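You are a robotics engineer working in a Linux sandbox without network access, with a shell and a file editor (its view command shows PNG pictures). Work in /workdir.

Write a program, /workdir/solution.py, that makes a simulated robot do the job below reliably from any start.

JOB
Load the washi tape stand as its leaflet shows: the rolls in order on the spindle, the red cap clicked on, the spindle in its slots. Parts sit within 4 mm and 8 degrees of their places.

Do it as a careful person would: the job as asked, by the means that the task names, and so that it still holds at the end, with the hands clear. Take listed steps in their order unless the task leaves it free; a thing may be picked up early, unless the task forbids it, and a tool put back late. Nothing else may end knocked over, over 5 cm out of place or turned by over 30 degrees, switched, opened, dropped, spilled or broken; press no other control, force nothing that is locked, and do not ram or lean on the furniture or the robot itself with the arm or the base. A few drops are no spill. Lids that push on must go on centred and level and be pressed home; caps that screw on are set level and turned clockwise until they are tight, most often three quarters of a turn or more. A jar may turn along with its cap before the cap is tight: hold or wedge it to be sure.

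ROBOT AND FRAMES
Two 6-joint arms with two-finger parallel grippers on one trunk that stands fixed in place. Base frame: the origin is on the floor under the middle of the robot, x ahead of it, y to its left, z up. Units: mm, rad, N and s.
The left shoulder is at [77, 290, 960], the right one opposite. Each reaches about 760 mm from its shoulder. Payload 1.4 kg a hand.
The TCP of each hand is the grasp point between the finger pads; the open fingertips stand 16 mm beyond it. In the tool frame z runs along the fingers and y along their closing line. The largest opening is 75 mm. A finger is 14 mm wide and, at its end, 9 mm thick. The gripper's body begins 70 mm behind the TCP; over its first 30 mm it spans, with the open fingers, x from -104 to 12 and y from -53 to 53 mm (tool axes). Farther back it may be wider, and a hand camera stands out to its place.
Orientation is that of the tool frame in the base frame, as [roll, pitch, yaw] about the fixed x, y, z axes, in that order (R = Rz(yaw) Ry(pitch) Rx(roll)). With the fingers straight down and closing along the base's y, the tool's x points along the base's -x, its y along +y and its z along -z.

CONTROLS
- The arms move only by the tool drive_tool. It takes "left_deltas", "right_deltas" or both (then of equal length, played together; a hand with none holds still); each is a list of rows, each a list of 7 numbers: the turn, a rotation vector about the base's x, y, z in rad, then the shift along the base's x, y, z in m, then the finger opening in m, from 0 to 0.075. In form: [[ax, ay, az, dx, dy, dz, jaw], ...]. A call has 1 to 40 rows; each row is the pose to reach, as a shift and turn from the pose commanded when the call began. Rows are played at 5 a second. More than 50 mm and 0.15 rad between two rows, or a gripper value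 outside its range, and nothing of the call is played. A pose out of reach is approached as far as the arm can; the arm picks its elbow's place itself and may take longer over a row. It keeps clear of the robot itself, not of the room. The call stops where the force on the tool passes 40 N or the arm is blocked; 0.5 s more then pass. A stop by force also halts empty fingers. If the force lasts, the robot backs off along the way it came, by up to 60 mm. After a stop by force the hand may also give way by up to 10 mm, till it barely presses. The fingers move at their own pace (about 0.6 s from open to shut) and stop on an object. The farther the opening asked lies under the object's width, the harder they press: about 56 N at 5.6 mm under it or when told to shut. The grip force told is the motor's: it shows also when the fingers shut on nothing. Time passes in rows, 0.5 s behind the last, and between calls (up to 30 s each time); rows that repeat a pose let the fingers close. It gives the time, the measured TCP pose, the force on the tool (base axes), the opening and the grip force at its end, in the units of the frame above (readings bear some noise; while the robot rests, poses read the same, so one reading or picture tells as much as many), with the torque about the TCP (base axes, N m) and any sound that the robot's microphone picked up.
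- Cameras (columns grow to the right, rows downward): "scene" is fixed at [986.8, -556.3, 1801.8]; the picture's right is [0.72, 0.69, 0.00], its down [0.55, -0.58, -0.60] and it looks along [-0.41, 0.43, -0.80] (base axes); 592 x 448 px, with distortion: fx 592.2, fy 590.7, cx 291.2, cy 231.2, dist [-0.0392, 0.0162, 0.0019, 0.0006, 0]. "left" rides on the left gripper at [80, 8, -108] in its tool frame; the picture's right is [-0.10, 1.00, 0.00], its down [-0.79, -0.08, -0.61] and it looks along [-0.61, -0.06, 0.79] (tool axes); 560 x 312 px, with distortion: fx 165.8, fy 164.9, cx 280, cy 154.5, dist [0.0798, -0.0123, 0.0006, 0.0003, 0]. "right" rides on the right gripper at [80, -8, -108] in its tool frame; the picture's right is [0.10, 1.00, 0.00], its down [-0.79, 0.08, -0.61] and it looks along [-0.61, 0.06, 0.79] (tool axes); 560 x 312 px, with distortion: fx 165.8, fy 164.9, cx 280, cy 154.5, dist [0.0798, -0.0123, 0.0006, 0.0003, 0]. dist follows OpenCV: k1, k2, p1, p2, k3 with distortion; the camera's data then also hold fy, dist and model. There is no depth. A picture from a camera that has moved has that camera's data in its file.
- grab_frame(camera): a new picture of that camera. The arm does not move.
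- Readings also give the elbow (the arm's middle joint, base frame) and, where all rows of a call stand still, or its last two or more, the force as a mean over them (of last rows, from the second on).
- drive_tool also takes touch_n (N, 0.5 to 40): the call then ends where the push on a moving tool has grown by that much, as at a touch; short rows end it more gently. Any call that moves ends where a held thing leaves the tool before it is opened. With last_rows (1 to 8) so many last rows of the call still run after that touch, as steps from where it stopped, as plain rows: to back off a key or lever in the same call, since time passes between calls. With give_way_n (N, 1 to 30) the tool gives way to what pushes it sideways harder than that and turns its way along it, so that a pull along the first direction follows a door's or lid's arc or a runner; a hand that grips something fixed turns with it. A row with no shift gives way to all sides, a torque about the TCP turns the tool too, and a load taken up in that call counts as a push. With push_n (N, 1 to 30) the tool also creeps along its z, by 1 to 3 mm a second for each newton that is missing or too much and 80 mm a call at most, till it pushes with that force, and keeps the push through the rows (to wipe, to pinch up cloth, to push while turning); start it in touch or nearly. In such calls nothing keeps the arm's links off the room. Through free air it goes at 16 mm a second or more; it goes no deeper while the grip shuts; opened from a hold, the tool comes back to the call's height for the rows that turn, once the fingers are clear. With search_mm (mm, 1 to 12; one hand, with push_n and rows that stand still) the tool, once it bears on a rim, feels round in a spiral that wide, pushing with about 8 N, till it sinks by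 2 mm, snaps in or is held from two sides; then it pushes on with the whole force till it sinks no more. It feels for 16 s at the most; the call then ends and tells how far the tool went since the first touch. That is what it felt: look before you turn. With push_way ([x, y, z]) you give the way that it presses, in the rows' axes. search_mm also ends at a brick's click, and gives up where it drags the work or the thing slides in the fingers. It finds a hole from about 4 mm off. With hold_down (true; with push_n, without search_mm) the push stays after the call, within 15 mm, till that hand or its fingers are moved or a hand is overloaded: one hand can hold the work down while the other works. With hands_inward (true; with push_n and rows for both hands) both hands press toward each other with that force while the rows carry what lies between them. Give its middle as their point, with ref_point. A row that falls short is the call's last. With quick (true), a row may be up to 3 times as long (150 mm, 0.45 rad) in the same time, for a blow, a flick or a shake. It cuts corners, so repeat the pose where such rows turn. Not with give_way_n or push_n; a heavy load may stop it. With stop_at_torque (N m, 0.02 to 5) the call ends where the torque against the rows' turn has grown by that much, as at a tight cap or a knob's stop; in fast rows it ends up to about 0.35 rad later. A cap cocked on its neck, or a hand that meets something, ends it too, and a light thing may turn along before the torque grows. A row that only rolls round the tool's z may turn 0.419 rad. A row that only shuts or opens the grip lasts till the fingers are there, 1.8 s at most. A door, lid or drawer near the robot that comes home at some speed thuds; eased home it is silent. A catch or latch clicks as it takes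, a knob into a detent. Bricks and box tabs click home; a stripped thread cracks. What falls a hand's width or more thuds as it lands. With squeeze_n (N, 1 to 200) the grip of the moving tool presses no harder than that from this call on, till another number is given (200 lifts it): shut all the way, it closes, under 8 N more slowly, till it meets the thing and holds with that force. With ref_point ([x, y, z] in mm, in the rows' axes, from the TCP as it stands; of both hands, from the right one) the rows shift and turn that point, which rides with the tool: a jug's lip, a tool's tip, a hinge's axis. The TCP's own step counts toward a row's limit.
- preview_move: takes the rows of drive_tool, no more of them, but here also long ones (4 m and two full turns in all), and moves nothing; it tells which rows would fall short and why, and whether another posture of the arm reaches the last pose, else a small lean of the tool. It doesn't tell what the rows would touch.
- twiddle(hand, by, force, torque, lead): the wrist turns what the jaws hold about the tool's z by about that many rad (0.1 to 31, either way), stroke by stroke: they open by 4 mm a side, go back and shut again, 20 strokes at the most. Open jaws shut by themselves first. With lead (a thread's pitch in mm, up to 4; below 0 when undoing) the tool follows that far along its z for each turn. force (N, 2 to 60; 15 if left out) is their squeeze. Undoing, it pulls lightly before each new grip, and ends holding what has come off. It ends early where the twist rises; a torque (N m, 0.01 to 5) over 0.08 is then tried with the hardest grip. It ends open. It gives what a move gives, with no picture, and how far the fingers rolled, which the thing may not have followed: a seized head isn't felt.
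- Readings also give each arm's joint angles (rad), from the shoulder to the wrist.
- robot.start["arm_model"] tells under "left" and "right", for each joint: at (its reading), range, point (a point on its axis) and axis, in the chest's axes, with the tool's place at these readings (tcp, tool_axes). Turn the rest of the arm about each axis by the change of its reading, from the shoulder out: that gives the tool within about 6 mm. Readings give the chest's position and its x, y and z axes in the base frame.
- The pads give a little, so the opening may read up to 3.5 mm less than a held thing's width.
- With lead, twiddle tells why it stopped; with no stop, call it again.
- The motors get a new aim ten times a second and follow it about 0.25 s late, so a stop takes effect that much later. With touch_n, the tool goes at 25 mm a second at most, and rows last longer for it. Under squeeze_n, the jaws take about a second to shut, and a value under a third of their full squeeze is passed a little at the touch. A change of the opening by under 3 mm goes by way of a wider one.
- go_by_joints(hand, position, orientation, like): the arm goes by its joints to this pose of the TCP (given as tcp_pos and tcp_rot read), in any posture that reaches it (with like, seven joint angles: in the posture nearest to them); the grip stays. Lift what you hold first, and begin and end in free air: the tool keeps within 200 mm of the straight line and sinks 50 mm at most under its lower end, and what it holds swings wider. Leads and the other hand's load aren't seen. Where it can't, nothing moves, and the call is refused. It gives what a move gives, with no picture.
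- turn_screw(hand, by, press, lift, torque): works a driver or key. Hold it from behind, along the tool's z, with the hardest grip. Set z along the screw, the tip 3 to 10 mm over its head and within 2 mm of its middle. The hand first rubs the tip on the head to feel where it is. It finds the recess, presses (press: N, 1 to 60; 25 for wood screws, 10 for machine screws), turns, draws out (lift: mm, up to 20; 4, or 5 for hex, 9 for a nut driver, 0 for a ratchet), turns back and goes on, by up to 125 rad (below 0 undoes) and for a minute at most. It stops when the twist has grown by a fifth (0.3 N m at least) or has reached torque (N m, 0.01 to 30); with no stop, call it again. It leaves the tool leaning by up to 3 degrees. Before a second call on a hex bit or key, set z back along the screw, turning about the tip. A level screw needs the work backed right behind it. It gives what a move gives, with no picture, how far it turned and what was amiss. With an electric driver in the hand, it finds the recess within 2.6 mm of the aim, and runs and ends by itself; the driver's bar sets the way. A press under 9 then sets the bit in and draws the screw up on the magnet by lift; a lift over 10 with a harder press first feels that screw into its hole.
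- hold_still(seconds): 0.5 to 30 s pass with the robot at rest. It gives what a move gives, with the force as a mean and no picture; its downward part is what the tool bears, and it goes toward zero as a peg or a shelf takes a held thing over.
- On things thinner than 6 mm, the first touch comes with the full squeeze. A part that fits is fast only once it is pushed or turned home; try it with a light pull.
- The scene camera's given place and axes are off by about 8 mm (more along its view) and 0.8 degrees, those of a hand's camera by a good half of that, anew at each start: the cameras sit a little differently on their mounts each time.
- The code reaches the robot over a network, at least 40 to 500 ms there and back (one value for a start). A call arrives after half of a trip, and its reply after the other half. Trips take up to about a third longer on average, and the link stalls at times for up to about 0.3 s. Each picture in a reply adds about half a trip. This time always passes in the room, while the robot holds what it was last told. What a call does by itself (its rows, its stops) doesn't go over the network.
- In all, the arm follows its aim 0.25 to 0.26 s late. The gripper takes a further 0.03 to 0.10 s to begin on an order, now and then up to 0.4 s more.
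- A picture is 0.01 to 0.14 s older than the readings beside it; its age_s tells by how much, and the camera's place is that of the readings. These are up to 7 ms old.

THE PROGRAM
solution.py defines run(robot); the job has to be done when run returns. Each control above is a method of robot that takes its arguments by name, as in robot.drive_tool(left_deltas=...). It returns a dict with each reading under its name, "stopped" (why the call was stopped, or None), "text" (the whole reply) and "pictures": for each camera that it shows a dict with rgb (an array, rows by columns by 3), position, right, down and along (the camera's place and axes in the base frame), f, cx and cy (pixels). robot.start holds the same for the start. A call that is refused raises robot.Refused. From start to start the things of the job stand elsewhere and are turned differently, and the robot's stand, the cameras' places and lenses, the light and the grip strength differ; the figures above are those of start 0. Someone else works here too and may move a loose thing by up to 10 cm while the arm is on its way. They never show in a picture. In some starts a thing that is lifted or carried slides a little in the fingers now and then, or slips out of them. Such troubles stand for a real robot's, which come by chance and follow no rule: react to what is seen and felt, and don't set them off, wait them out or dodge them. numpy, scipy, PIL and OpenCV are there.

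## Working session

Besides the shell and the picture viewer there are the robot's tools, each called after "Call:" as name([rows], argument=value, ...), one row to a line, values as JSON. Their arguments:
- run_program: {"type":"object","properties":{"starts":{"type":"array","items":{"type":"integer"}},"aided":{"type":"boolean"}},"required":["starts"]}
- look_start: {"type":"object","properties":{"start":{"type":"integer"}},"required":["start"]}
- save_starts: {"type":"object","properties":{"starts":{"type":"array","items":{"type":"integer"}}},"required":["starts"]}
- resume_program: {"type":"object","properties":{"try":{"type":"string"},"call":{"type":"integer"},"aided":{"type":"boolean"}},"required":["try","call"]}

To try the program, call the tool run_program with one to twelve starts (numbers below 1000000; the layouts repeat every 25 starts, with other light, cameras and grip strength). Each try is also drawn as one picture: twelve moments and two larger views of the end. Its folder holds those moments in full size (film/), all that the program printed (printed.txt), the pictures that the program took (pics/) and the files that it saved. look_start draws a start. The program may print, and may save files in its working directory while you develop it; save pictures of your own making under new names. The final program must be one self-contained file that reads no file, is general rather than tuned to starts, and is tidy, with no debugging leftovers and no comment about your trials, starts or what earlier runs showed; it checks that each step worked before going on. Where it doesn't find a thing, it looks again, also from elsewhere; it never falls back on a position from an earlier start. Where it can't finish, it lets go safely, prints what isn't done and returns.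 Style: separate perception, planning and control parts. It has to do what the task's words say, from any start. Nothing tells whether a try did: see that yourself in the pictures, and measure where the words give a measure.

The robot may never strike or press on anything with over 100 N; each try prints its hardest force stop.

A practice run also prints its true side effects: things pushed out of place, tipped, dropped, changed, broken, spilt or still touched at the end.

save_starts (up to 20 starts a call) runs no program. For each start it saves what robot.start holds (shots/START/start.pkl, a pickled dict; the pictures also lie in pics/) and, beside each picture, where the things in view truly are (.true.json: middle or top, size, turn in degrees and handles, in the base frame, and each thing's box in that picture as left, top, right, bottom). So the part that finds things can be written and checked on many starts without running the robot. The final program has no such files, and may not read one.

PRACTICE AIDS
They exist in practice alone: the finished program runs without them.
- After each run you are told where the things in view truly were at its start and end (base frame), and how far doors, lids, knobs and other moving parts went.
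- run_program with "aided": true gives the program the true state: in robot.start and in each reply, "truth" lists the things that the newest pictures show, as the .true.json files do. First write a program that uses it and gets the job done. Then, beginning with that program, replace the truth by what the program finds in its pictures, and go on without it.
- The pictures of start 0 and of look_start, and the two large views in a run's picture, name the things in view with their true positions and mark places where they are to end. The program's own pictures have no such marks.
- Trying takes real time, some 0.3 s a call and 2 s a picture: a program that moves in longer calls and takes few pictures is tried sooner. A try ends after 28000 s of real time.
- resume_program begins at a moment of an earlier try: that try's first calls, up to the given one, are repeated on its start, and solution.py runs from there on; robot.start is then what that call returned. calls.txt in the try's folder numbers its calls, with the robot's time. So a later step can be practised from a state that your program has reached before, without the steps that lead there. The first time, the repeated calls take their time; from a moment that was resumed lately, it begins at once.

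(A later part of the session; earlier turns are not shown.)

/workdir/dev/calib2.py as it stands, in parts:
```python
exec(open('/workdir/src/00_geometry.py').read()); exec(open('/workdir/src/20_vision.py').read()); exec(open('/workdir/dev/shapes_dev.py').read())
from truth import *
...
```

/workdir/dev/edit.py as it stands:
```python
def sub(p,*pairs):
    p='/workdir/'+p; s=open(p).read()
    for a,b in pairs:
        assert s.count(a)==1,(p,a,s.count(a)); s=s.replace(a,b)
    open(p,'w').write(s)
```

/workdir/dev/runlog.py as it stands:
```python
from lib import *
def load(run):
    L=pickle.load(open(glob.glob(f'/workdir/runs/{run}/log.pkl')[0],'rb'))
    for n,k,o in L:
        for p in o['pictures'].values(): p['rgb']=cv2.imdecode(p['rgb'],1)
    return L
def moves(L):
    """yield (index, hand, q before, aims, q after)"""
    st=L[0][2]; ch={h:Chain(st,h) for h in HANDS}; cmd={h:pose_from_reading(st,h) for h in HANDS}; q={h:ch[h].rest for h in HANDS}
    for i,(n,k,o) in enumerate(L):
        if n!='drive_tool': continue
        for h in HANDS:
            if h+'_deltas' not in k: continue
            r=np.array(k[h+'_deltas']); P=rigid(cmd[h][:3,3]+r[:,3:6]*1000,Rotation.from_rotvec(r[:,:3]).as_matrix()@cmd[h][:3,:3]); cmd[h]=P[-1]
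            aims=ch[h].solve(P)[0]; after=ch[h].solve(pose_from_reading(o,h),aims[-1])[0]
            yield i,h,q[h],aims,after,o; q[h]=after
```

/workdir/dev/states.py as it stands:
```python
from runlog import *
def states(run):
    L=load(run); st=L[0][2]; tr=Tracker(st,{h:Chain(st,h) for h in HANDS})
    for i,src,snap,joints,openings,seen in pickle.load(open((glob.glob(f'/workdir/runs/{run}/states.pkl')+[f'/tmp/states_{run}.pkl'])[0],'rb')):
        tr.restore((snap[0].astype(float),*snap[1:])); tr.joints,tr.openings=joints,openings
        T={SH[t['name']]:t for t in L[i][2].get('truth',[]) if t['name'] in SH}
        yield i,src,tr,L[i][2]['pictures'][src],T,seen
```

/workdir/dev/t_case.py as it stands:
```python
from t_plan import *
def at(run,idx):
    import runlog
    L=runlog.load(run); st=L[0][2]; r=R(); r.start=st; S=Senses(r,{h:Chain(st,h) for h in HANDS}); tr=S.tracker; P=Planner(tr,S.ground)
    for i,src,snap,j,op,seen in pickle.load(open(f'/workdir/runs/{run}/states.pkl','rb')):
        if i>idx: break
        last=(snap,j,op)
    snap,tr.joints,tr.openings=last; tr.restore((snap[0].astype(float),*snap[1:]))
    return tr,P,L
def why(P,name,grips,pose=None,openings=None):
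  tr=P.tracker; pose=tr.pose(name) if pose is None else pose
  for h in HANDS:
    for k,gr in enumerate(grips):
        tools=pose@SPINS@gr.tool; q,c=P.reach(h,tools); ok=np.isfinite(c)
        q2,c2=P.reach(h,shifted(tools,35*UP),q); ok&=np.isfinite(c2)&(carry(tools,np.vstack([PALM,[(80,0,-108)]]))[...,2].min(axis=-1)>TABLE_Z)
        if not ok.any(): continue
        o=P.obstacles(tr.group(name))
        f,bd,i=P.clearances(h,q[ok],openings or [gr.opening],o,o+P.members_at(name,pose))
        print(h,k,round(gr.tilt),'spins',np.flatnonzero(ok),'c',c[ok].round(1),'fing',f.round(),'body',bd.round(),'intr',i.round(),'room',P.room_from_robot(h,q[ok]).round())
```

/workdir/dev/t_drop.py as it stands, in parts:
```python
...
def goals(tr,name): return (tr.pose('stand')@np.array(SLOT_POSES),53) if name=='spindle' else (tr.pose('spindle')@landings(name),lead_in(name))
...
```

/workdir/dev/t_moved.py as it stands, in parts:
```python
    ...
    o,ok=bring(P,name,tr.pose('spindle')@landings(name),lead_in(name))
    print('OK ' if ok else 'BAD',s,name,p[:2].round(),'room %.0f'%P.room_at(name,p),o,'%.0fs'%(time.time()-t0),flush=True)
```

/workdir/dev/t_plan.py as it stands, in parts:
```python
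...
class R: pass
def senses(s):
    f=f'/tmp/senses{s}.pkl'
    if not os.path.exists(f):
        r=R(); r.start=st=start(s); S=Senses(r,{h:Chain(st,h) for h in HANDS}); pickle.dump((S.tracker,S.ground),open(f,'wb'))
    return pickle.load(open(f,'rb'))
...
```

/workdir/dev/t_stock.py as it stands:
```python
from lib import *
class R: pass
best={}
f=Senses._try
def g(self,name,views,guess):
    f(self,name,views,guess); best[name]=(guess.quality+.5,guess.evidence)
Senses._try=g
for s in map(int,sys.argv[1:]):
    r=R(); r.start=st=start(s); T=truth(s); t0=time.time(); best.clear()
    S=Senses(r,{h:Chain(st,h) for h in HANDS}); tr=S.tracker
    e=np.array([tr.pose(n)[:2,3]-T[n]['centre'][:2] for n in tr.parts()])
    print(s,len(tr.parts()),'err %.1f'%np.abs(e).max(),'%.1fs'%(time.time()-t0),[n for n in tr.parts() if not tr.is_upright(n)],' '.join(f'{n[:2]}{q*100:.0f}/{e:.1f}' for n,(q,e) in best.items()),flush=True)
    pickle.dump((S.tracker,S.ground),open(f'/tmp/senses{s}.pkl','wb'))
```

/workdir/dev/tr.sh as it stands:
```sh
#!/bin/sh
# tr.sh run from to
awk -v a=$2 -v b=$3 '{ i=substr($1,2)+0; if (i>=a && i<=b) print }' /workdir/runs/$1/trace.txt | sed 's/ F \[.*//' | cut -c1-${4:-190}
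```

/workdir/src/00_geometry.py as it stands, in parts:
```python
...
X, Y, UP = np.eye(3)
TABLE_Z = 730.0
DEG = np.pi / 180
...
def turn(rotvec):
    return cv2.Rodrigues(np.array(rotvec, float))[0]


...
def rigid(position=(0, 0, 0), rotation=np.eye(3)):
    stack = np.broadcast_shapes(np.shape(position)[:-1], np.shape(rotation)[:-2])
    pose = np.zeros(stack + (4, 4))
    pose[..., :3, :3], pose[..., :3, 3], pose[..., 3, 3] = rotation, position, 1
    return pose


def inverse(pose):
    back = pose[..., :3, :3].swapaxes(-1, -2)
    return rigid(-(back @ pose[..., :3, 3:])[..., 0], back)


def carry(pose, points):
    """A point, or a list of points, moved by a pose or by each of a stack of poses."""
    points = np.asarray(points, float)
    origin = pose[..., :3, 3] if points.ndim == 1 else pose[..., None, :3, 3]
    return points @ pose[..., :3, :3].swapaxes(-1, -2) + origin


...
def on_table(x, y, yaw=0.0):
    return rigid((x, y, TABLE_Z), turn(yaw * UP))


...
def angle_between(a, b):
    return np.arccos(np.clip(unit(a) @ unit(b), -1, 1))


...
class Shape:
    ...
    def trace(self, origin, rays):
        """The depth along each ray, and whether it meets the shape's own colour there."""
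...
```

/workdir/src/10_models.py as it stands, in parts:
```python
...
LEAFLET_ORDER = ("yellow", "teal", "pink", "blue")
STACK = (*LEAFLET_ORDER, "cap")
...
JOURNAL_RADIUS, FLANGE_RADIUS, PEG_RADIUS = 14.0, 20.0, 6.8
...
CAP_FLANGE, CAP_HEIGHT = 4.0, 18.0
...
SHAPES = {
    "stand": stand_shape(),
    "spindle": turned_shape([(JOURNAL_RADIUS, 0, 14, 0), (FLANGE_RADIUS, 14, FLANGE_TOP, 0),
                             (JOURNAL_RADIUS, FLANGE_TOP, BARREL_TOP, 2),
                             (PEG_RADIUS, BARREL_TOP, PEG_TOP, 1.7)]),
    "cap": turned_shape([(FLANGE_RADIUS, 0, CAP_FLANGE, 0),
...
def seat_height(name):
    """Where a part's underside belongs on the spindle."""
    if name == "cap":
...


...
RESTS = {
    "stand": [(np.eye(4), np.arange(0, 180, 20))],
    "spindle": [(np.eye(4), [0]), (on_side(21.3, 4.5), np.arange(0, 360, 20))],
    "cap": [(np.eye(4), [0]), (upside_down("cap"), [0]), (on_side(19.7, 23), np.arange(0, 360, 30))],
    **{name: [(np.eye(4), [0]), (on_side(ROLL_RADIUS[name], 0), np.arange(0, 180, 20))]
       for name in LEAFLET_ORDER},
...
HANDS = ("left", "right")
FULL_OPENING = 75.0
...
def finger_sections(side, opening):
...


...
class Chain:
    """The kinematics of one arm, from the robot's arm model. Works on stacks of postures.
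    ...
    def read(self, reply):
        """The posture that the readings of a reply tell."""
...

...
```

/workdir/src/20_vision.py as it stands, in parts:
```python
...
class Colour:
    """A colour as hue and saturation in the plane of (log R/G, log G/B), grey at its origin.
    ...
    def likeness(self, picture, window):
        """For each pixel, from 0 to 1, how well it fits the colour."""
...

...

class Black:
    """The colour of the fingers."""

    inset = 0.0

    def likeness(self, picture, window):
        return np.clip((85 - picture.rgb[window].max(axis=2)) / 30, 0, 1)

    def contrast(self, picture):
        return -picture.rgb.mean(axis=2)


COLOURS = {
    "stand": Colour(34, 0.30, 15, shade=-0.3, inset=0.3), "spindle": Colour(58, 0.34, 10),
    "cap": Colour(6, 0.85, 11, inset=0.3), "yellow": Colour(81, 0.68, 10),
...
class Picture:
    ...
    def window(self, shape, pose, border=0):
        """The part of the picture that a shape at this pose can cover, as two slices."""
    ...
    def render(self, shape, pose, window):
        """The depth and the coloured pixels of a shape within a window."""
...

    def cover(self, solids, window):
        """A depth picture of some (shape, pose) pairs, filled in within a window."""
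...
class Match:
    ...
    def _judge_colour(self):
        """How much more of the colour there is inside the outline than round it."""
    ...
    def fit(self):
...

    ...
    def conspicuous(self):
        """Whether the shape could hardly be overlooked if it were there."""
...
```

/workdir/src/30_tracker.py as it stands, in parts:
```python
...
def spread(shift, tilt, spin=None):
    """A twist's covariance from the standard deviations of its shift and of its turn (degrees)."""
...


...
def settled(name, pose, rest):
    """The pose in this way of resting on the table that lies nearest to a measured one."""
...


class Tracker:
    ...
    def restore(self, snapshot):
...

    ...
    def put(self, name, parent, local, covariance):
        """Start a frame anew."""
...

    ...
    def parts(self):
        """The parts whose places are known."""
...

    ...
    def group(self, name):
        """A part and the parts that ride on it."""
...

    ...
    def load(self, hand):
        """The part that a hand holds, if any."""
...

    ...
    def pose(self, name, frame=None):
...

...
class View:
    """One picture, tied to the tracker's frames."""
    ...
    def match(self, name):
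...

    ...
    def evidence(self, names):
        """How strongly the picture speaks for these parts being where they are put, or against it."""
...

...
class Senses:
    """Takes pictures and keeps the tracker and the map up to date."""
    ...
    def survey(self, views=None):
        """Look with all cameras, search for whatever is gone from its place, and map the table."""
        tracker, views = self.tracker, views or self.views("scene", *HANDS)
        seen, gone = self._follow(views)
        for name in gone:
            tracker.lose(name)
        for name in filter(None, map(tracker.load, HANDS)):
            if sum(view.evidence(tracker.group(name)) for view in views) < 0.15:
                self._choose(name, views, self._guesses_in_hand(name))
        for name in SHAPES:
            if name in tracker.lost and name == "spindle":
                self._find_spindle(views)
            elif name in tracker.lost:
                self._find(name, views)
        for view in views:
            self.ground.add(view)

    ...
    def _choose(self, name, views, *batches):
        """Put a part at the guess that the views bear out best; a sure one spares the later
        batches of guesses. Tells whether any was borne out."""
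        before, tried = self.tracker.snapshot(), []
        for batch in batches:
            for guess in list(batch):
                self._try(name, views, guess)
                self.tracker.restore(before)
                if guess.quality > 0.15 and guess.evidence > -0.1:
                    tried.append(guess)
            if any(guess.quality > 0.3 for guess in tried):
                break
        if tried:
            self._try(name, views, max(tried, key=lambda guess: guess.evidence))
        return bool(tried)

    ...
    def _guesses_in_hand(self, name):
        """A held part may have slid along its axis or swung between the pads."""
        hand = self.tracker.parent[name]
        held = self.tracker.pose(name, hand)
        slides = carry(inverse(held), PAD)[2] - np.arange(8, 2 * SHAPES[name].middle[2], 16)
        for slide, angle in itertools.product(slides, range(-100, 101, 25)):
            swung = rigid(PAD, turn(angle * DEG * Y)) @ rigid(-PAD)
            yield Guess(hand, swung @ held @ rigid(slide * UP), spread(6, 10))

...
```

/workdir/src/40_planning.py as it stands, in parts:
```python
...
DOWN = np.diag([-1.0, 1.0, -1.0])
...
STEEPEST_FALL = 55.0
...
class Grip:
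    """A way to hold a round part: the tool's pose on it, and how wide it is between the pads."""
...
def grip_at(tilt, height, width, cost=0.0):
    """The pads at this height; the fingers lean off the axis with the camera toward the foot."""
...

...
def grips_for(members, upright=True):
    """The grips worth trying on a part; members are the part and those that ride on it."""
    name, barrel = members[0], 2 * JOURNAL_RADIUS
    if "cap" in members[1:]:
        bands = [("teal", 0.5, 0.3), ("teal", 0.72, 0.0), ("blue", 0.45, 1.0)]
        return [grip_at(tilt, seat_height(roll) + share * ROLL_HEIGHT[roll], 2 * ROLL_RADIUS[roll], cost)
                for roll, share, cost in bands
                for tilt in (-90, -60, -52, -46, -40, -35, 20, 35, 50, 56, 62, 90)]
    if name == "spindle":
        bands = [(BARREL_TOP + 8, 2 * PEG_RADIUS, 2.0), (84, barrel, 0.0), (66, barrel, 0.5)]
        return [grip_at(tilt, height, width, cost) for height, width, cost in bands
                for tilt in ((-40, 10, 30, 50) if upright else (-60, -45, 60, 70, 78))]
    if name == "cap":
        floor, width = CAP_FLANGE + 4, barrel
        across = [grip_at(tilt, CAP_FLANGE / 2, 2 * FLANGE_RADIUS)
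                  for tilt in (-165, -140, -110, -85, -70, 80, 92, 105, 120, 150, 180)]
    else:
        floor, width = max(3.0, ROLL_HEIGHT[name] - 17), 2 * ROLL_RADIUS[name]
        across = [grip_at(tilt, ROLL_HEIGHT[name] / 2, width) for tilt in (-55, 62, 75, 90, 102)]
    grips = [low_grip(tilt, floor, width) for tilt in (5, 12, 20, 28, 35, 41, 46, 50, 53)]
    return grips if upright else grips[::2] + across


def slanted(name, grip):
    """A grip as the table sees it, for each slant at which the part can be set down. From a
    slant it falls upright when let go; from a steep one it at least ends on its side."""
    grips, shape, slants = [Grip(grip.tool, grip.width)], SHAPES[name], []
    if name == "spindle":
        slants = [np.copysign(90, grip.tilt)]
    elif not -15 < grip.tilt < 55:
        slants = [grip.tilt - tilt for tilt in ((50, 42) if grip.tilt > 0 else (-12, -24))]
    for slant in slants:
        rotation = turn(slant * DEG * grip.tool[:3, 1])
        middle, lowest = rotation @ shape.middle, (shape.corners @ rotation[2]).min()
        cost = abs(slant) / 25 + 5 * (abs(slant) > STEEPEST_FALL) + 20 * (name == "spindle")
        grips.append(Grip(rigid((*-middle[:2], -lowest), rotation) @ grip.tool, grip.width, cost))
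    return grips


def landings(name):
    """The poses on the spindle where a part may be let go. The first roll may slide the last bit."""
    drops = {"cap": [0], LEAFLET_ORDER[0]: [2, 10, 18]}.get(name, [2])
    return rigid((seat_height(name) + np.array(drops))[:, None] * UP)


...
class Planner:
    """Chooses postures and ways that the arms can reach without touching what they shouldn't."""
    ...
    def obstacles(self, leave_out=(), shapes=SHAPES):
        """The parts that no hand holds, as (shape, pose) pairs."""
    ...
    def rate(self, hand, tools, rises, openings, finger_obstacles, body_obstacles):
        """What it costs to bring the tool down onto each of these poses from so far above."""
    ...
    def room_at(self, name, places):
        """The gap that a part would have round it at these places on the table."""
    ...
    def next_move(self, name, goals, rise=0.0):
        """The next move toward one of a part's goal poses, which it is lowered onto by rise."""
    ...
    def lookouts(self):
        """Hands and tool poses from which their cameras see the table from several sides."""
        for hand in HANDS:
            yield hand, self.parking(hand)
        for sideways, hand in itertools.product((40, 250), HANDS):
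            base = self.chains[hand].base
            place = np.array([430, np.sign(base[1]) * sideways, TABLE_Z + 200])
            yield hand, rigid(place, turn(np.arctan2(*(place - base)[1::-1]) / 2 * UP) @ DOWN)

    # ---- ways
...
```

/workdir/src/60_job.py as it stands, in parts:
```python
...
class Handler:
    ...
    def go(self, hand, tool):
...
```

```bash
cd /workdir/dev && cat > t_q.py <<'E'
from states import *
name=sys.argv[1]; worst=[]
for run in sys.argv[2:]:
    Q=[]
    for k,(i,src,tr,data,T,seen) in enumerate(states(run)):
        if name not in tr.parts() or k%2: continue
        v=View(tr,src,data); m=v.match(name)
        if not m.conspicuous(): continue
        m.fit(); Q.append(m.quality)
        P=v.picture; w=P.window(SHAPES[name],m.pose,10); d,c=P.render(SHAPES[name],m.pose,w); ins=c&(m.cover[w]>d-2)
        a=cv2.resize(np.clip(P.rgb[w][...,::-1]*1.3,0,255).astype(np.uint8),(160,160)); b=cv2.resize((m.colour.likeness(P,w)*255).astype(np.uint8),(160,160))
        worst.append((m.quality,f"{run} {i} {src} q {m.quality:.2f} col {m._judge_colour():.2f} hue {np.percentile(P.hue[w][ins]/DEG,[10,50,90]).round()} sat {np.percentile(P.saturation[w][ins],[10,50,90])} rgb {np.median(P.rgb[w][ins],axis=0).round()}",np.hstack([a,np.dstack([b]*3)])))
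    print(run,len(Q),np.percentile(Q,[0,10,50,90]),flush=True)
worst.sort(key=lambda w:w[0])
for w in worst[:12]: print(w[1])
cv2.imwrite(f'/tmp/w_{name}.png',np.vstack([np.hstack([w[2] for w in worst[i:i+4]]) for i in (0,4,8)]))
E
(python3 t_q.py stand 019_start6 021_start50 019_start2 021_start45 019_start8 > /tmp/q1.txt & python3 t_q.py blue 019_start6 021_start65 019_start10 021_start69 > /tmp/q2.txt; wait); cat /tmp/q1.txt /tmp/q2.txt; python3 -c "
import cv2,numpy as np
cv2.imwrite('/tmp/c.png',np.vstack([cv2.imread('/tmp/w_stand.png'),cv2.imread('/tmp/w_blue.png')]))"
```

```text
019_start6 35 [0.3  0.41 0.62 0.83]
021_start50 26 [0.28 0.64 0.72 0.91]
019_start2 4 [0.42 0.42 0.43 0.63]
021_start45 55 [0.01 0.48 0.75 0.9 ]
019_start8 26 [0.37 0.42 0.65 0.88]
021_start45 239 right q 0.01 col 0.18 hue [25. 34. 39.] sat [0.18 0.28 0.34] rgb [40. 31. 25.]
021_start45 245 right q 0.02 col 0.24 hue [23. 31. 38.] sat [0.16 0.26 0.36] rgb [49. 39. 34.]
021_start45 259 right q 0.02 col 0.19 hue [23. 30. 37.] sat [0.18 0.25 0.33] rgb [51. 41. 36.]
021_start45 183 left q 0.10 col 0.52 hue [ 8. 26. 42.] sat [0.11 0.22 0.5 ] rgb [51. 41. 38.]
021_start50 11 left q 0.28 col 0.42 hue [11. 28. 51.] sat [0.07 0.15 0.37] rgb [55. 49. 47.]
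021_start50 6 left q 0.30 col 0.43 hue [10. 26. 46.] sat [0.07 0.14 0.38] rgb [53. 47. 46.]
019_start6 186 left q 0.30 col 0.69 hue [19. 35. 44.] sat [0.13 0.35 0.45] rgb [32. 24. 17.]
019_start8 105 left q 0.37 col 0.37 hue [ 4. 16. 35.] sat [0.07 0.14 0.32] rgb [59. 52. 49.]
019_start6 199 left q 0.38 col 0.76 hue [19. 37. 46.] sat [0.12 0.41 0.52] rgb [25. 16. 12.]
019_start8 110 left q 0.40 col 0.40 hue [ 3. 17. 36.] sat [0.07 0.14 0.31] rgb [57. 51. 48.]
019_start6 206 scene q 0.40 col 0.66 hue [ 7. 31. 51.] sat [0.14 0.31 0.51] rgb [30. 24. 19.]
019_start6 196 left q 0.41 col 0.79 hue [21. 37. 46.] sat [0.13 0.39 0.49] rgb [25. 18. 13.]
019_start6 34 [0.13 0.22 0.55 0.93]
021_start65 46 [0.28 0.61 0.72 0.87]
019_start10 18 [0.11 0.31 0.84 0.95]
021_start69 21 [0.26 0.69 0.89 0.97]
019_start10 172 left q 0.11 col 0.17 hue [-99. -69.  -9.] sat [0.17 0.43 0.76] rgb [4. 2. 6.]
019_start6 182 scene q 0.13 col 0.19 hue [-109.  -69.  -37.] sat [0.2  0.32 0.38] rgb [80. 67. 96.]
019_start6 179 left q 0.16 col 0.19 hue [-100.  -65.  -14.] sat [0.23 0.53 0.72] rgb [ 6.  4. 10.]
019_start6 165 left q 0.19 col 0.30 hue [-108.  -85.  -29.] sat [0.11 0.6  0.72] rgb [11. 11. 21.]
019_start6 199 left q 0.22 col 0.26 hue [-102.  -69.   -6.] sat [0.32 0.63 0.82] rgb [ 8.  7. 16.]
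019_start6 186 left q 0.22 col 0.28 hue [-111.  -87.  -26.] sat [0.05 0.59 0.73] rgb [12. 11. 22.]
019_start6 143 left q 0.23 col 0.37 hue [-109.  -84.  -30.] sat [0.23 0.6  0.7 ] rgb [11. 10. 21.]
019_start6 157 left q 0.23 col 0.34 hue [-108.  -80.  -31.] sat [0.22 0.6  0.72] rgb [10. 10. 20.]
019_start10 168 left q 0.23 col 0.38 hue [-107.  -89.  -21.] sat [0.23 0.63 0.79] rgb [ 8.  7. 17.]
019_start6 173 left q 0.25 col 0.32 hue [-107.  -73.  -22.] sat [0.03 0.6  0.72] rgb [11.  9. 19.]
021_start69 142 left q 0.26 col 0.26 hue [-102.  -72.  -25.] sat [0.31 0.55 0.73] rgb [32. 29. 48.]
019_start6 151 left q 0.27 col 0.38 hue [-112.  -91.  -31.] sat [0.24 0.58 0.67] rgb [12. 12. 25.]
```

View /tmp/c.png

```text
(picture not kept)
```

```bash
cd /workdir/dev && python3 - <<'E'
from edit import sub
sub('src/20_vision.py',
('''class Black:
''','''class Varnished(Colour):
    """A dark brown that pales to a reddish grey where it mirrors the light."""

    def likeness(self, picture, window):
        green, saturation = picture.rgb[window][..., 1], picture.saturation[window]
        pale = np.clip(np.minimum.reduce([(green - 35) / 10, (95 - green) / 15, (0.28 - saturation) / 0.06]), 0, 1)
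        return np.maximum(super().likeness(picture, window),
                          pale * Colour(12, 0.14, 28).likeness(picture, window))


class Black:
'''),
('"stand": Colour(34','"stand": Varnished(34'))
E
(python3 t_q.py stand 019_start6 021_start50 019_start2 021_start45 019_start8 > /tmp/q1.txt & python3 t_stock.py 27 2 5 7 8 11 15 20 6 26 > /tmp/q2.txt; wait); cat /tmp/q1.txt /tmp/q2.txt
```

```text
019_start6 35 [0.32 0.44 0.82 0.88]
021_start50 26 [0.48 0.67 0.82 0.94]
019_start2 4 [0.73 0.76 0.82 0.83]
021_start45 55 [0.01 0.66 0.84 0.91]
019_start8 26 [0.49 0.6  0.81 0.9 ]
021_start45 239 right q 0.01 col 0.15 hue [25. 34. 39.] sat [0.18 0.28 0.34] rgb [40. 31. 25.]
021_start45 245 right q 0.01 col 0.16 hue [23. 31. 38.] sat [0.16 0.26 0.36] rgb [49. 39. 34.]
021_start45 259 right q 0.01 col 0.13 hue [23. 30. 37.] sat [0.18 0.25 0.33] rgb [51. 41. 36.]
021_start45 183 left q 0.20 col 0.84 hue [ 9. 26. 42.] sat [0.11 0.22 0.5 ] rgb [51. 41. 37.]
019_start6 186 left q 0.32 col 0.72 hue [19. 35. 44.] sat [0.13 0.35 0.45] rgb [32. 24. 17.]
019_start6 199 left q 0.39 col 0.78 hue [19. 37. 46.] sat [0.12 0.41 0.52] rgb [25. 16. 12.]
019_start6 206 scene q 0.41 col 0.67 hue [ 7. 31. 51.] sat [0.14 0.31 0.51] rgb [30. 24. 19.]
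019_start6 196 left q 0.43 col 0.83 hue [21. 37. 46.] sat [0.13 0.39 0.49] rgb [25. 18. 13.]
019_start6 193 left q 0.44 col 0.85 hue [22. 37. 45.] sat [0.13 0.38 0.49] rgb [26. 17. 14.]
021_start50 11 left q 0.48 col 0.72 hue [11. 28. 51.] sat [0.07 0.15 0.37] rgb [55. 49. 47.]
019_start8 55 right q 0.49 col 0.88 hue [28. 35. 41.] sat [0.25 0.38 0.44] rgb [42. 30. 22.]
021_start50 6 left q 0.52 col 0.75 hue [10. 26. 46.] sat [0.07 0.14 0.38] rgb [53. 47. 46.]
27 7 err 3.6 11.8s [] st87/0.8 sp90/0.7 ca93/0.9 ye90/1.0 te91/1.0 pi96/1.1 bl88/0.9
2 7 err 3.2 7.9s [] st91/1.0 sp95/0.9 ca86/0.7 ye96/1.2 te98/1.3 pi99/1.2 bl97/1.1
5 7 err 4.9 6.6s [] st92/0.8 sp89/1.1 ca97/1.3 ye92/0.7 te96/0.5 pi98/0.8 bl97/0.8
7 7 err 7.2 8.6s [] st92/1.1 sp94/1.2 ca97/1.1 ye96/1.3 te98/1.2 pi97/0.8 bl96/0.7
8 7 err 10.3 9.8s [] st90/0.9 sp97/1.3 ca97/1.2 ye98/0.6 te98/1.3 pi99/0.8 bl95/1.2
11 7 err 7.1 9.8s [] st86/1.0 sp96/1.2 ca98/1.4 ye97/0.7 te95/0.6 pi98/1.3 bl85/0.9
15 7 err 9.6 8.3s [] st94/1.1 sp98/0.8 ca97/1.3 ye96/0.8 te97/1.2 pi99/1.3 bl94/0.9
20 7 err 7.3 7.3s [] st87/1.0 sp98/0.8 ca96/1.3 ye90/0.7 te91/1.1 pi99/1.2 bl88/0.8
6 7 err 14.7 7.3s [] st90/0.9 sp96/1.4 ca96/0.9 ye85/0.5 te97/1.2 pi97/0.7 bl97/1.2
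26 7 err 3.5 9.5s [] st93/1.0 sp90/1.0 ca93/0.8 ye94/0.6 te98/0.8 pi98/0.7 bl97/1.0
```

```bash
cd /workdir/dev && cat > t_survey.py <<'E'
from t_case import *
import re,runlog
def check(run):
    L=runlog.load(run); st=L[0][2]; r=R(); r.start=st; S=Senses(r,{h:Chain(st,h) for h in HANDS}); tr=S.tracker
    ST={i:x for i,*x in pickle.load(open(f'/workdir/runs/{run}/states.pkl','rb'))}
    lines=open(f'/workdir/runs/{run}/trace.txt').read().split('\n'); finds={int(re.match(r'\[(\d+)',l)[1]) for l in lines if '  find ' in l}
    for l in lines:
        m=re.match(r'\[(\d+)\] SURVEY',l)
        if not m or int(m[1])==0: continue
        i=int(m[1])
        if i-2 not in ST: continue
        src,snap,tr.joints,tr.openings,seen=ST[i-2]; tr.restore((snap[0].astype(float),*snap[1:]))
        if i not in finds and not any(map(tr.load,HANDS)): continue
        t0=time.time(); lost=set(tr.lost)
        S.survey([View(tr,*list(L[j][2]['pictures'].items())[0]) for j in (i-2,i-1,i)])
        T={SH[t['name']]:t for j in (i-2,i-1,i) for t in L[j][2].get('truth',[]) if t['name'] in SH}
        out=[]
        ref=np.median([carry(tr.pose(n),SHAPES[n].middle)-T[n]['centre'] for n in tr.parts() if n in T],axis=0)
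        for n in SHAPES:
            if n not in tr.parts(): out.append(f"{n} LOST(true {T[n]['centre'] if n in T else None})"); continue
            if n not in T: continue
            e=carry(tr.pose(n),SHAPES[n].middle)-T[n]['centre']-ref; tilt=angle_between(tr.pose(n)[:3,2],UP)/DEG; tt=T[n].get('tilt') or 0
            dt=abs(tilt-tt) if n not in LEAFLET_ORDER else min(abs(tilt-tt),abs(180-tilt-tt))
            if np.linalg.norm(e)>8 or dt>12: out.append(f"{n}@{tr.parent[n]} WRONG {e.round()} tilt {tilt:.0f}/{tt}")
        print(run,i,'lost before',lost or '','->',out or 'ok','%.0fs'%(time.time()-t0),flush=True)
for run in sys.argv[1:]: check(run)
E
(timeout 560 python3 t_survey.py 024_start2 024_start1 024_start3 024_start5 024_start7 024_start8 023_start7 > /tmp/q1.txt 2>&1 & timeout 560 python3 t_survey.py 023_start8 024_start11 024_start12 024_start13 024_start14 024_start10 021_start45 > /tmp/q2.txt 2>&1; wait); cat /tmp/q1.txt /tmp/q2.txt | cut -c1-250
```

```text
024_start2 127 lost before {'cap'} -> ok 14s
024_start2 149 lost before {'cap'} -> ['cap@None WRONG [ 8. 10. -0.] tilt 0/180'] 3s
024_start2 175 lost before {'cap'} -> ['cap@None WRONG [8. 9. 0.] tilt 0/180'] 3s
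024_start2 191 lost before  -> ok 3s
024_start2 196 lost before {'cap'} -> ['cap@None WRONG [-39. -28.  -1.] tilt 113/113'] 13s
024_start2 221 lost before  -> ['cap@left WRONG [-2. -1.  4.] tilt 16/115'] 2s
024_start2 225 lost before  -> ['cap@left WRONG [-4. -6.  2.] tilt 4/126'] 2s
024_start2 229 lost before  -> ['cap@left WRONG [-4. -6.  1.] tilt 5/126'] 3s
024_start2 233 lost before  -> ['cap@left WRONG [-4. -6.  0.] tilt 5/126'] 3s
024_start1 76 lost before {'pink'} -> ok 12s
024_start3 120 lost before {'cap'} -> ok 2s
024_start5 63 lost before  -> ['stand@None WRONG [-8. -2.  0.] tilt 0/0'] 33s
024_start8 142 lost before {'spindle'} -> ['spindle LOST(true [339.0, 41.0, 783.0])', 'cap LOST(true [339.0, 41.0, 834.0])', 'yellow LOST(true [339.0, 41.0, 755.0])', 'teal LOST(true [339.0, 41.0, 775.0])', 'pink LOST(true [339.0, 41.0, 795.0])', 'bl
024_start8 147 lost before {'spindle'} -> ok 4s
023_start8 146 lost before  -> ['stand@None WRONG [ 6. -8. -1.] tilt 0/0', 'spindle@right WRONG [-1.  3.  0.] tilt 15/1', 'cap@spindle WRONG [ 6. -9. -2.] tilt 14/1', 'yellow@spindle WRONG [-3.  7.  6.] tilt 16/1', 'teal@spindle WRONG [-1.  3.  7.] t
023_start8 154 lost before  -> ok 122s
023_start8 162 lost before  -> ok 120s
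023_start8 169 lost before  -> ok 157s
```

```bash
cd /workdir/dev && ./tr.sh 024_start8 132 148 220; echo; ./tr.sh 023_start8 132 156 220; echo;  ./tr.sh 024_start5 52 66 220
```

```text
[132]   look right st51 ca95 te0!0.1 bl67
[133]   jaw 0 50.6
[134]   glide miss [-3.1 -1.3 -3.2] [-0.4  1.  -0. ]
[135]   look right st50 ca94 bl77 | spindle-stand [-177.8   -0.8   42.4] tilt 1 grip -45 [-37.   1.  48.] TRUE [-177.   -2.   42.] tilt 1/0
[135] PLAN spindle deliver 0.0 right -45 [347.  41. 750.] [560.  87. 775.] 
[136]   travel right 2 [358.  36. 874.] miss [ 0.7 -0.2 -1.9] [-0.2  0.3  0.1]
[136] FAULT drop spindle [351.  42. 814.]
[137]    ODD drive_tool None {'heard': 'thud'}
[137]   jaw 62 62.3
[138]   jaw 0 0.0
[138] SETBACK the right arm did not get there: injected drop
[142]   look scene st89
[142]   look left  st40
[142]   look right st46
[142]   find spindle tumbled False [351.  42. 814.]
[142]   find spindle tumbled False [351.  42. 814.]
[142]   find spindle tumbled False [351.  42. 814.]
[142]   find spindle tumbled False [351.  42. 814.]
[142]   find spindle tumbled False [351.  42. 814.]
[142]   find spindle tumbled False [351.  42. 814.]
[142] SURVEY st(526, 41, 761) lost {'spindle'}
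[143]   travel right 2 [ 238. -315. 1018.] miss [-1.9  0.2  2.9] [-0.2 -0.2 -0.5]
[144]   travel left 2 [ 240.  315. 1014.] miss [ 0.6 -0.5 -1.2] [ 0.   0.5 -0.1]
[147]   look scene st89
[147]   look left  st41
[147]   look right st61
[147]   find spindle tumbled True [351.  43. 730.]
[147] SURVEY st(526, 41, 761) sp(351, 41, 783) lost 
[147] PLAN spindle pick 0.8 right -40 [351.  43. 730.] [351.  43. 730.] 
[148]   travel right 2 [357.  35. 883.] miss [ 0.8 -0.  -2.4] [-0.5 -0.4  0.2]

[133]   settle miss [0.2 0.9 0.2] [0.  0.  0.1]
[134]   look right st58 ca87 bl53
[135]   glide miss [ 0.1 -0.  -0.3] [-0.2  0.1 -0.1]
[136]   look right st49 ca95 bl67
[137]   jaw 0 50.5
[138]   glide miss [-1.  -0.3 -2.5] [-0.3  0.5  0. ]
[139]   look right st43 ca94 bl81 | spindle-stand [-175.8   -0.8   43.1] tilt 1 grip -41 [-34.   0.  48.] TRUE [-175.   -1.   42.] tilt 1/0
[139] PLAN spindle deliver 0.0 right -41 [350.  39. 751.] [559.  86. 775.] 
[140]   travel right 2 [357.  36. 851.] miss [ 1.6  0.5 -0.7] [ 0.  -0.1  0. ]
[140] FAULT drop spindle [353.  40. 792.]
[141]   jaw 62 62.6
[142]   jaw 0 27.1
[142] SETBACK the right arm did not get there: injected drop
[146]   look scene st89 | spindle-stand [-173.2    0.3   84.9] tilt 1 grip -41 [-34.   0.  48.] TRUE [-173.    1.   23.] tilt 1/0
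[146]   look left  st43 sp0!0.1 ca0!0.1 ye0!0.4 te0!0.5 pi0!0.4 bl0!0.4 | spindle-stand [-173.2    0.2   84.9] tilt 1 grip -41 [-34.   0.  48.] TRUE [-173.    1.   23.] tilt 1/0
[146]   retry spindle ['stand']
[146]   look right st36 ca3!1.0 bl0!0.6 | spindle-stand [-173.2    0.7   85.2] tilt 1 grip -41 [-34.   0.  48.] TRUE [-173.    1.   23.] tilt 1/0
[146] SURVEY st(526, 40, 761) lost 
[146] PLAN spindle deliver 0.4 right -41 [353.  40. 793.] [559.  87. 775.] 
[147]   travel right 4 [521.  36. 838.] miss [-4.  -3.3 -3.6] [-0.6  1.1 -0. ]
[149]   retry spindle ['stand']
[149]   look right st85 ca5!1.0 bl0!0.6 | spindle-stand [-4.  -2.3 66.6] tilt 88 grip -41 [-34.   0.  48.] TRUE [32. 49. 62.] tilt 87/0
[149]   look scene st89 sp0!0.1 ca0!0.9 ye0!0.3 te0!0.4 pi0!0.2 bl0!0.3 | spindle-stand [-4.  -2.4 66.6] tilt 88 grip -41 [-34.   0.  48.] TRUE [32. 49. 62.] tilt 87/0
[149] SETBACK the spindle is not where it should be
[151]   glide miss [ -3.7  -2.  -10. ] [-0.7  0.9 -0. ]
[154]   look scene st89 sp0!0.1 ca0!0.9 ye0!0.3 te0!0.4 pi0!0.2 bl0!0.3 | spindle-stand [-7.8 -4.3 67.4] tilt 87 grip -41 [-34.   0.  48.] TRUE [28. 47. 61.] tilt 86/0
[154]   look left  st47 sp0!0.2 ye0!0.7 te0!0.7 pi0!0.5 bl0!0.1 | spindle-stand [-7.8 -4.3 67.4] tilt 87 grip -41 [-34.   0.  48.] TRUE [28. 47. 61.] tilt 86/0
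[154]   retry spindle ['stand']
[154]   look right st90 ca5!1.0 bl0!0.6 | spindle-stand [-8.  -4.9 67. ] tilt 87 grip -41 [-34.   0.  48.] TRUE [28. 47. 61.] tilt 86/0
[154] SURVEY st(526, 41, 761) lost 
[154] PLAN spindle deliver 0.4 right -41 [549.  80. 825.] [559.  87. 775.] 
[155]   travel right 2 [523.  37. 839.] miss [-2.2 -3.  -1.6] [-0.6  0.9 -0.5]

[52]   jaw 63 63.3
[53]   glide miss [-0.   0.8 -5.4] [ 0.2  0.3 -0.1]
[54]   look left  sp73 ye43 te93 pi98
[54] PLAN pink pick 1.8 left 46 [686.  90. 730.] [686.  90. 730.] 
[55]   travel left 2 [536. -68. 869.] miss [-2.1  1.3 -8.1] [ 0.8  0.8 -0.1]
[56]   glide miss [-0.7  0.2 -0.2] [0.5 0.3 0.1]
[57]   glide miss [-1.5 -0.6 -5.1] [0.4 0.5 0.1]
[58]   glide miss [ 0.3 -1.6 -1.4] [ 0.1  0.1 -0.1]
[59]   jaw 75 74.7
[59] FAULT knock
[59] SETBACK injected knock
[63]   look scene st84 sp0!0.6 ca35 ye0!0.3 te0!0.9 pi96 bl97
[63]   retry left ['pink']
[63]   look left  sp0!0.5 ye8!0.5 te0!0.9 pi96
[63]   look right sp0!0.6 ye0!0.4 te0!0.9 pi61 bl64
[63]   find spindle  False [510. -40. 730.]
[63]   find spindle tumbled True [487. -25. 755.]
[63] SURVEY st(467, 281, 761) sp(442, 4, 756)/87 ca(399, 37, 739) pi(685, 90, 737) bl(572, 166, 739) lost 
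[63] PLAN spindle pick 0.4 left -45 [487. -25. 755.] [487. -25. 755.] 
[64]   travel left 2 [410.  23. 822.] miss [-1.9 -0.3 -4.5] [ 0.2  0.6 -0.3]
[65]   look left  sp49 ca84 ye3!0.2 te73 pi71 bl89
```

```bash
cd /workdir/dev && python3 - <<'E'
from edit import sub
sub('src/30_tracker.py',
('''        """Put a part at the guess that the views bear out best; a sure one spares the later
        batches of guesses. Tells whether any was borne out."""
''','''        """Put a part at the guess that the views bear out best; tells whether they bear out any.
        A sure guess spares the later batches, but the cap looks much the same any way up."""
'''),
('if any(guess.quality > 0.3 for guess in tried):','if name != "cap" and any(guess.quality > 0.3 for guess in tried):'),
('if sum(view.evidence(tracker.group(name)) for view in views) < 0.15:','if name == "cap" or sum(view.evidence(tracker.group(name)) for view in views) < 0.15:'),
('''        for slide, angle in itertools.product(slides, range(-100, 101, 25)):
''','''        angles = range(-75, 76, 25) if name == "spindle" else range(-175, 176, 25)
        for slide, angle in itertools.product(slides, angles):
'''),
('rigid(slide * UP), spread(6, 10))','rigid(slide * UP), spread(6, 10), abs(angle) / 1000)'))
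E
cat > t1.py <<'E'
from t_plan import *
tr,g=senses(0); P=Planner(tr,g)
for hand in HANDS[:1]:
  base=tr.chains[hand].base
  for x,y in ((380,140),(400,0),(430,300),(480,120),(520,300),(520,0)):
    for z in (170,200,230):
      o=[]
      for tilt in (0,10,20,30):
        place=np.array([x,y*np.sign(base[1]),TABLE_Z+z])
        tool=rigid(place,turn(np.arctan2(*(place-base)[1::-1])*UP)@turn(-tilt*DEG*Y)@DOWN)
        o.append(P.rate(hand,tool[None],np.array([0.]),[75],P.obstacles(),P.obstacles())[0])
      print(x,y,z,np.array(o))
E
python3 t1.py; timeout 500 python3 t_survey.py 024_start2 023_start7 | cut -c1-200
```

```text
380 140 170 [0. 0. 0. 0.]
380 140 200 [0. 0. 0. 0.]
380 140 230 [0.3 0.  0.  0. ]
400 0 170 [inf  0.  0.  0.]
400 0 200 [inf  0.  0.  0.]
400 0 230 [ inf 0.87 0.   0.  ]
430 300 170 [0. 0. 0. 0.]
430 300 200 [0. 0. 0. 0.]
430 300 230 [0.56 0.   0.   0.  ]
480 120 170 [inf  0.  0.  0.]
480 120 200 [ inf 0.01 0.   0.  ]
480 120 230 [ inf 1.28 0.   0.  ]
520 300 170 [inf  0.  0.  0.]
520 300 200 [ inf 0.04 0.   0.  ]
520 300 230 [ inf 1.76 0.   0.  ]
520 0 170 [inf inf inf  0.]
520 0 200 [ inf  inf  inf 0.03]
520 0 230 [ inf  inf  inf 0.56]
024_start2 127 lost before {'cap'} -> ok 13s
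024_start2 149 lost before {'cap'} -> ok 13s
024_start2 175 lost before {'cap'} -> ok 15s
024_start2 191 lost before  -> ok 6s
024_start2 196 lost before {'cap'} -> ['cap@None WRONG [-39. -28.  -1.] tilt 113/113'] 15s
024_start2 221 lost before  -> ok 6s
024_start2 225 lost before  -> ok 6s
024_start2 229 lost before  -> ['cap@left WRONG [ 0. -8. -7.] tilt 123/126'] 6s
024_start2 233 lost before  -> ['cap@left WRONG [ 0. -8. -7.] tilt 124/126'] 6s
```

```bash
cd /workdir/dev && python3 - <<'E'
from edit import sub
s=open('/workdir/src/40_planning.py').read()
a=s.index('def slanted(name, grip):'); b=s.index('def landings(name):')
s=s[:a]+'''def slants_for(name, tilt):
    """The slants at which a part that is gripped with this tilt can be set down, with their costs.
    From a slight slant it falls upright when let go. Failing that, it is laid down."""
    slants = {0.0: 0.0}
    if name != "spindle" and not -15 < tilt < 55:
        slants.update({tilt - lean: abs(tilt - lean) / 25 for lean in ((50, 42) if tilt > 0 else (-12, -24))
                       if abs(tilt - lean) < STEEPEST_FALL})
    if name == "spindle" or abs(tilt) > 55:
        for rest, _ in RESTS[name][1:]:
            slant = angle_between(rest[:3, 2], UP) / DEG
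            slants[np.copysign(slant, tilt)] = slant / 12 + 20 * (name == "spindle")
    return slants


def slanted(name, grip):
    """A grip as the table sees it, for each slant at which the part can be set down."""
    shape, grips = SHAPES[name], []
    corners = np.vstack([shape.corners, carry(grip.tool, finger_sections(1, 0)[0])])
    for slant, cost in slants_for(name, grip.tilt).items():
        rotation = turn(slant * DEG * grip.tool[:3, 1])
        middle, lowest = rotation @ shape.middle, (corners @ rotation[2]).min()
        grips.append(Grip(rigid((*-middle[:2], -lowest), rotation) @ grip.tool, grip.width, cost))
    return grips


'''+s[b:]
open('/workdir/src/40_planning.py','w').write(s)
sub('src/40_planning.py',
('''        across = [grip_at(tilt, CAP_FLANGE / 2, 2 * FLANGE_RADIUS)
                  for tilt in (-165, -140, -110, -85, -70, 80, 92, 105, 120, 150, 180)]
''','''        across = [grip_at(tilt, CAP_FLANGE + 9, barrel) for tilt in (72, 80, 90, 100, 115, 140)]
        across += [grip_at(tilt, CAP_FLANGE / 2, 2 * FLANGE_RADIUS, 0.5)
                   for tilt in (-165, -140, -125, -100, -70, -60, 80, 92, 115, 140, 150, 165)]
'''),
('''        for sideways, hand in itertools.product((40, 250), HANDS):
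            base = self.chains[hand].base
            place = np.array([430, np.sign(base[1]) * sideways, TABLE_Z + 200])
            yield hand, rigid(place, turn(np.arctan2(*(place - base)[1::-1]) / 2 * UP) @ DOWN)
''','''        for (ahead, aside), hand in itertools.product(((400, 0), (430, 300), (490, 130)), HANDS):
            base = self.chains[hand].base
            place = np.array([ahead, np.sign(base[1]) * aside, TABLE_Z + 200])
            tool = rigid(place, turn(np.arctan2(*(place - base)[1::-1]) * UP) @ turn(-20 * DEG * Y) @ DOWN)
            if self.rate(hand, tool[None], np.zeros(1), [FULL_OPENING], [], [])[0] < 1.5:
                yield hand, tool
'''))
sub('src/30_tracker.py',('range(-75, 76, 25) if name == "spindle" else range(-175, 176, 25)','range(-175, 176, 25) if name == "cap" else range(-75, 76, 25)'))
E
cat > t1.py <<'E'
from t_drop import *
tr,g=senses(0); P=Planner(tr,g); print([(h,t[:3,3].round()) for h,t in P.lookouts()])
rng=np.random.default_rng(int(sys.argv[1]))
for it in range(14):
    s=int(rng.integers(25)); tr,g=senses(s); P=Planner(tr,g); name='cap'
    for n in STACK[:4]: tr.put(n,'spindle',rigid(seat_height(n)*UP),spread(1,1))
    p0=tr.pose(name)[:3,3]; p1=tr.pose('spindle')[:3,3]; ri=1+it%2
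    while True:
        p=p0+(p1-p0)*rng.uniform(0,1)+np.r_[rng.normal(0,45,2),0]
        if P.room_at(name,p)>2 and p[0]>290: break
    tr.put(name,None,on_table(*p[:2],rng.uniform(0,6.3))@RESTS[name][ri][0],spread(1,1)); o=''; t0=time.time()
    for i in range(10):
        m=P.next_move(name,*goals(tr,name))
        if not np.isfinite(m.cost): o+=' FAIL'; break
        if m.action=='pick': tr.put(name,m.hand,inverse(m.grip.tool),spread(1,1)); o+=f" pick{m.cost:.1f}{m.hand[0]}{m.grip.tilt:.0f}w{m.grip.width:.0f}"
        elif m.action=='set down':
            sl=angle_between(m.part[:3,2],UP)/DEG; o+=f' down{sl:.0f}'
            tr.put(name,None,m.part if sl>STEEPEST_FALL else settled(name,m.part,np.eye(4)),spread(1,1))
        else: o+=' OK'; break
    print(s,ri,p[:2].round(),'room %.0f'%P.room_at(name,p),o,'%.0fs'%(time.time()-t0),flush=True)
E
(timeout 570 python3 t1.py 1 > /tmp/q1.txt 2>&1 & timeout 570 python3 t1.py 2 > /tmp/q2.txt 2>&1; wait); cat /tmp/q1.txt /tmp/q2.txt
```

```text
[('left', array([ 240.,  315., 1015.])), ('right', array([ 240., -315., 1015.])), ('left', array([400.,   0., 930.])), ('right', array([400.,  -0., 930.])), ('left', array([430., 300., 930.])), ('right', array([ 430., -300.,  930.])), ('left', array([490., 130., 930.])), ('right', array([ 490., -130.,  930.]))]
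11 1 [ 522. -154.] room 9  pick12.5r165w40 down113 pick4.1l80w28 down30 pick0.1r12w28 OK 65s
12 2 [386. -19.] room 5  pick4.1l80w28 down30 pick0.0l12w28 OK 20s
2 1 [552. 121.] room 6  pick12.7l150w40 down113 pick4.1r90w28 down40 pick0.1l20w28 OK 28s
0 2 [421.   2.] room 27  pick4.3r90w28 down40 pick0.0l12w28 OK 26s
22 1 [342.  57.] room 60  pick12.1l165w40 down113 pick9.6r-70w40 down46 pick0.1r20w28 OK 28s
5 2 [ 376. -143.] room 60  pick5.0r-70w40 down46 pick0.0r20w28 OK 24s
23 1 [367. 184.] room 60  pick14.7l-140w40 down113 pick8.5l92w40 down42 pick2.8r35w28 OK 32s
6 2 [308. 141.] room 60  pick3.3l80w28 down30 pick0.0l12w28 OK 19s
11 1 [465. -83.] room 9  pick12.1l-140w40 down113 pick5.2r92w40 down42 pick0.1r12w28 OK 28s
16 2 [344.  81.] room 9  pick14.5r165w40 down113 pick8.2l-70w40 down46 pick0.0l12w28 OK 33s
13 1 [517.  -8.] room 6  pick12.7r-140w40 down113 pick7.5r-70w40 down46 pick0.5l20w28 OK 35s
20 2 [550.  25.] room 60  pick11.5l140w28 down113 pick11.4l140w28 down113 pick11.4l140w28 down113 pick11.4l140w28 down113 pick11.4l140w28 down113 65s
21 1 [332.  25.] room 15  pick12.1l165w40 down113 pick11.4l140w28 down113 pick11.4l140w28 down113 pick11.4l140w28 down113 pick11.4l140w28 down113 98s
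21 2 [424. 102.] room 41  pick5.1l100w28 down50 pick0.0l12w28 OK 31s
[('left', array([ 240.,  315., 1015.])), ('right', array([ 240., -315., 1015.])), ('left', array([400.,   0., 930.])), ('right', array([400.,  -0., 930.])), ('left', array([430., 300., 930.])), ('right', array([ 430., -300.,  930.])), ('left', array([490., 130., 930.])), ('right', array([ 490., -130.,  930.]))]
20 1 [469. -50.] room 60  pick12.4l-140w40 down113 pick5.2r-70w40 down46 pick0.1r12w28 OK 60s
6 2 [355. 102.] room 60  pick4.6l-70w40 down46 pick0.0l12w28 OK 27s
5 1 [441. -40.] room 19  pick12.4l-140w40 down113 pick3.8l80w28 down30 pick0.0r20w28 OK 46s
16 2 [325. 104.] room 37  pick3.5l80w28 down30 pick0.0l12w28 OK 29s
9 1 [453.  90.] room 60  pick12.2l-140w40 down113 pick3.8l80w28 down30 pick0.0l12w28 OK 47s
9 2 [365.  58.] room 33  pick4.2r80w28 down30 pick0.0r12w28 OK 24s
14 1 [551. 259.] room 23  pick12.9l-140w40 down113 pick12.3r115w28 down113 pick12.3r140w28 down113 pick12.3r140w28 down113 pick12.3r140w28 down113 58s
17 2 [ 470. -147.] room 60  pick12.4r-100w40 down113 pick3.7l80w28 down30 pick0.0r20w28 OK 41s
15 1 [612.  72.] room 6  FAIL 0s
8 2 [345.  91.] room 8  pick12.1l150w40 down113 pick11.4l140w28 down113 pick11.4l140w28 down113 pick11.4l140w28 down113 pick11.4l140w28 down113 49s
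11 1 [617. -87.] room 60  pick13.7r-140w40 down113 pick4.5l-70w40 down46 pick0.1r20w28 OK 23s
9 2 [444.  72.] room 40  pick12.3l-125w40 down113 pick5.8l-70w40 down46 pick0.0l12w28 OK 36s
3 1 [368. 206.] room 60  pick12.0l-140w40 down113 pick4.6l-70w40 down46 pick0.0l12w28 OK 26s
2 2 [553. 128.] room 4  pick4.2l80w28 down30 pick0.1l20w28 OK 18s
```

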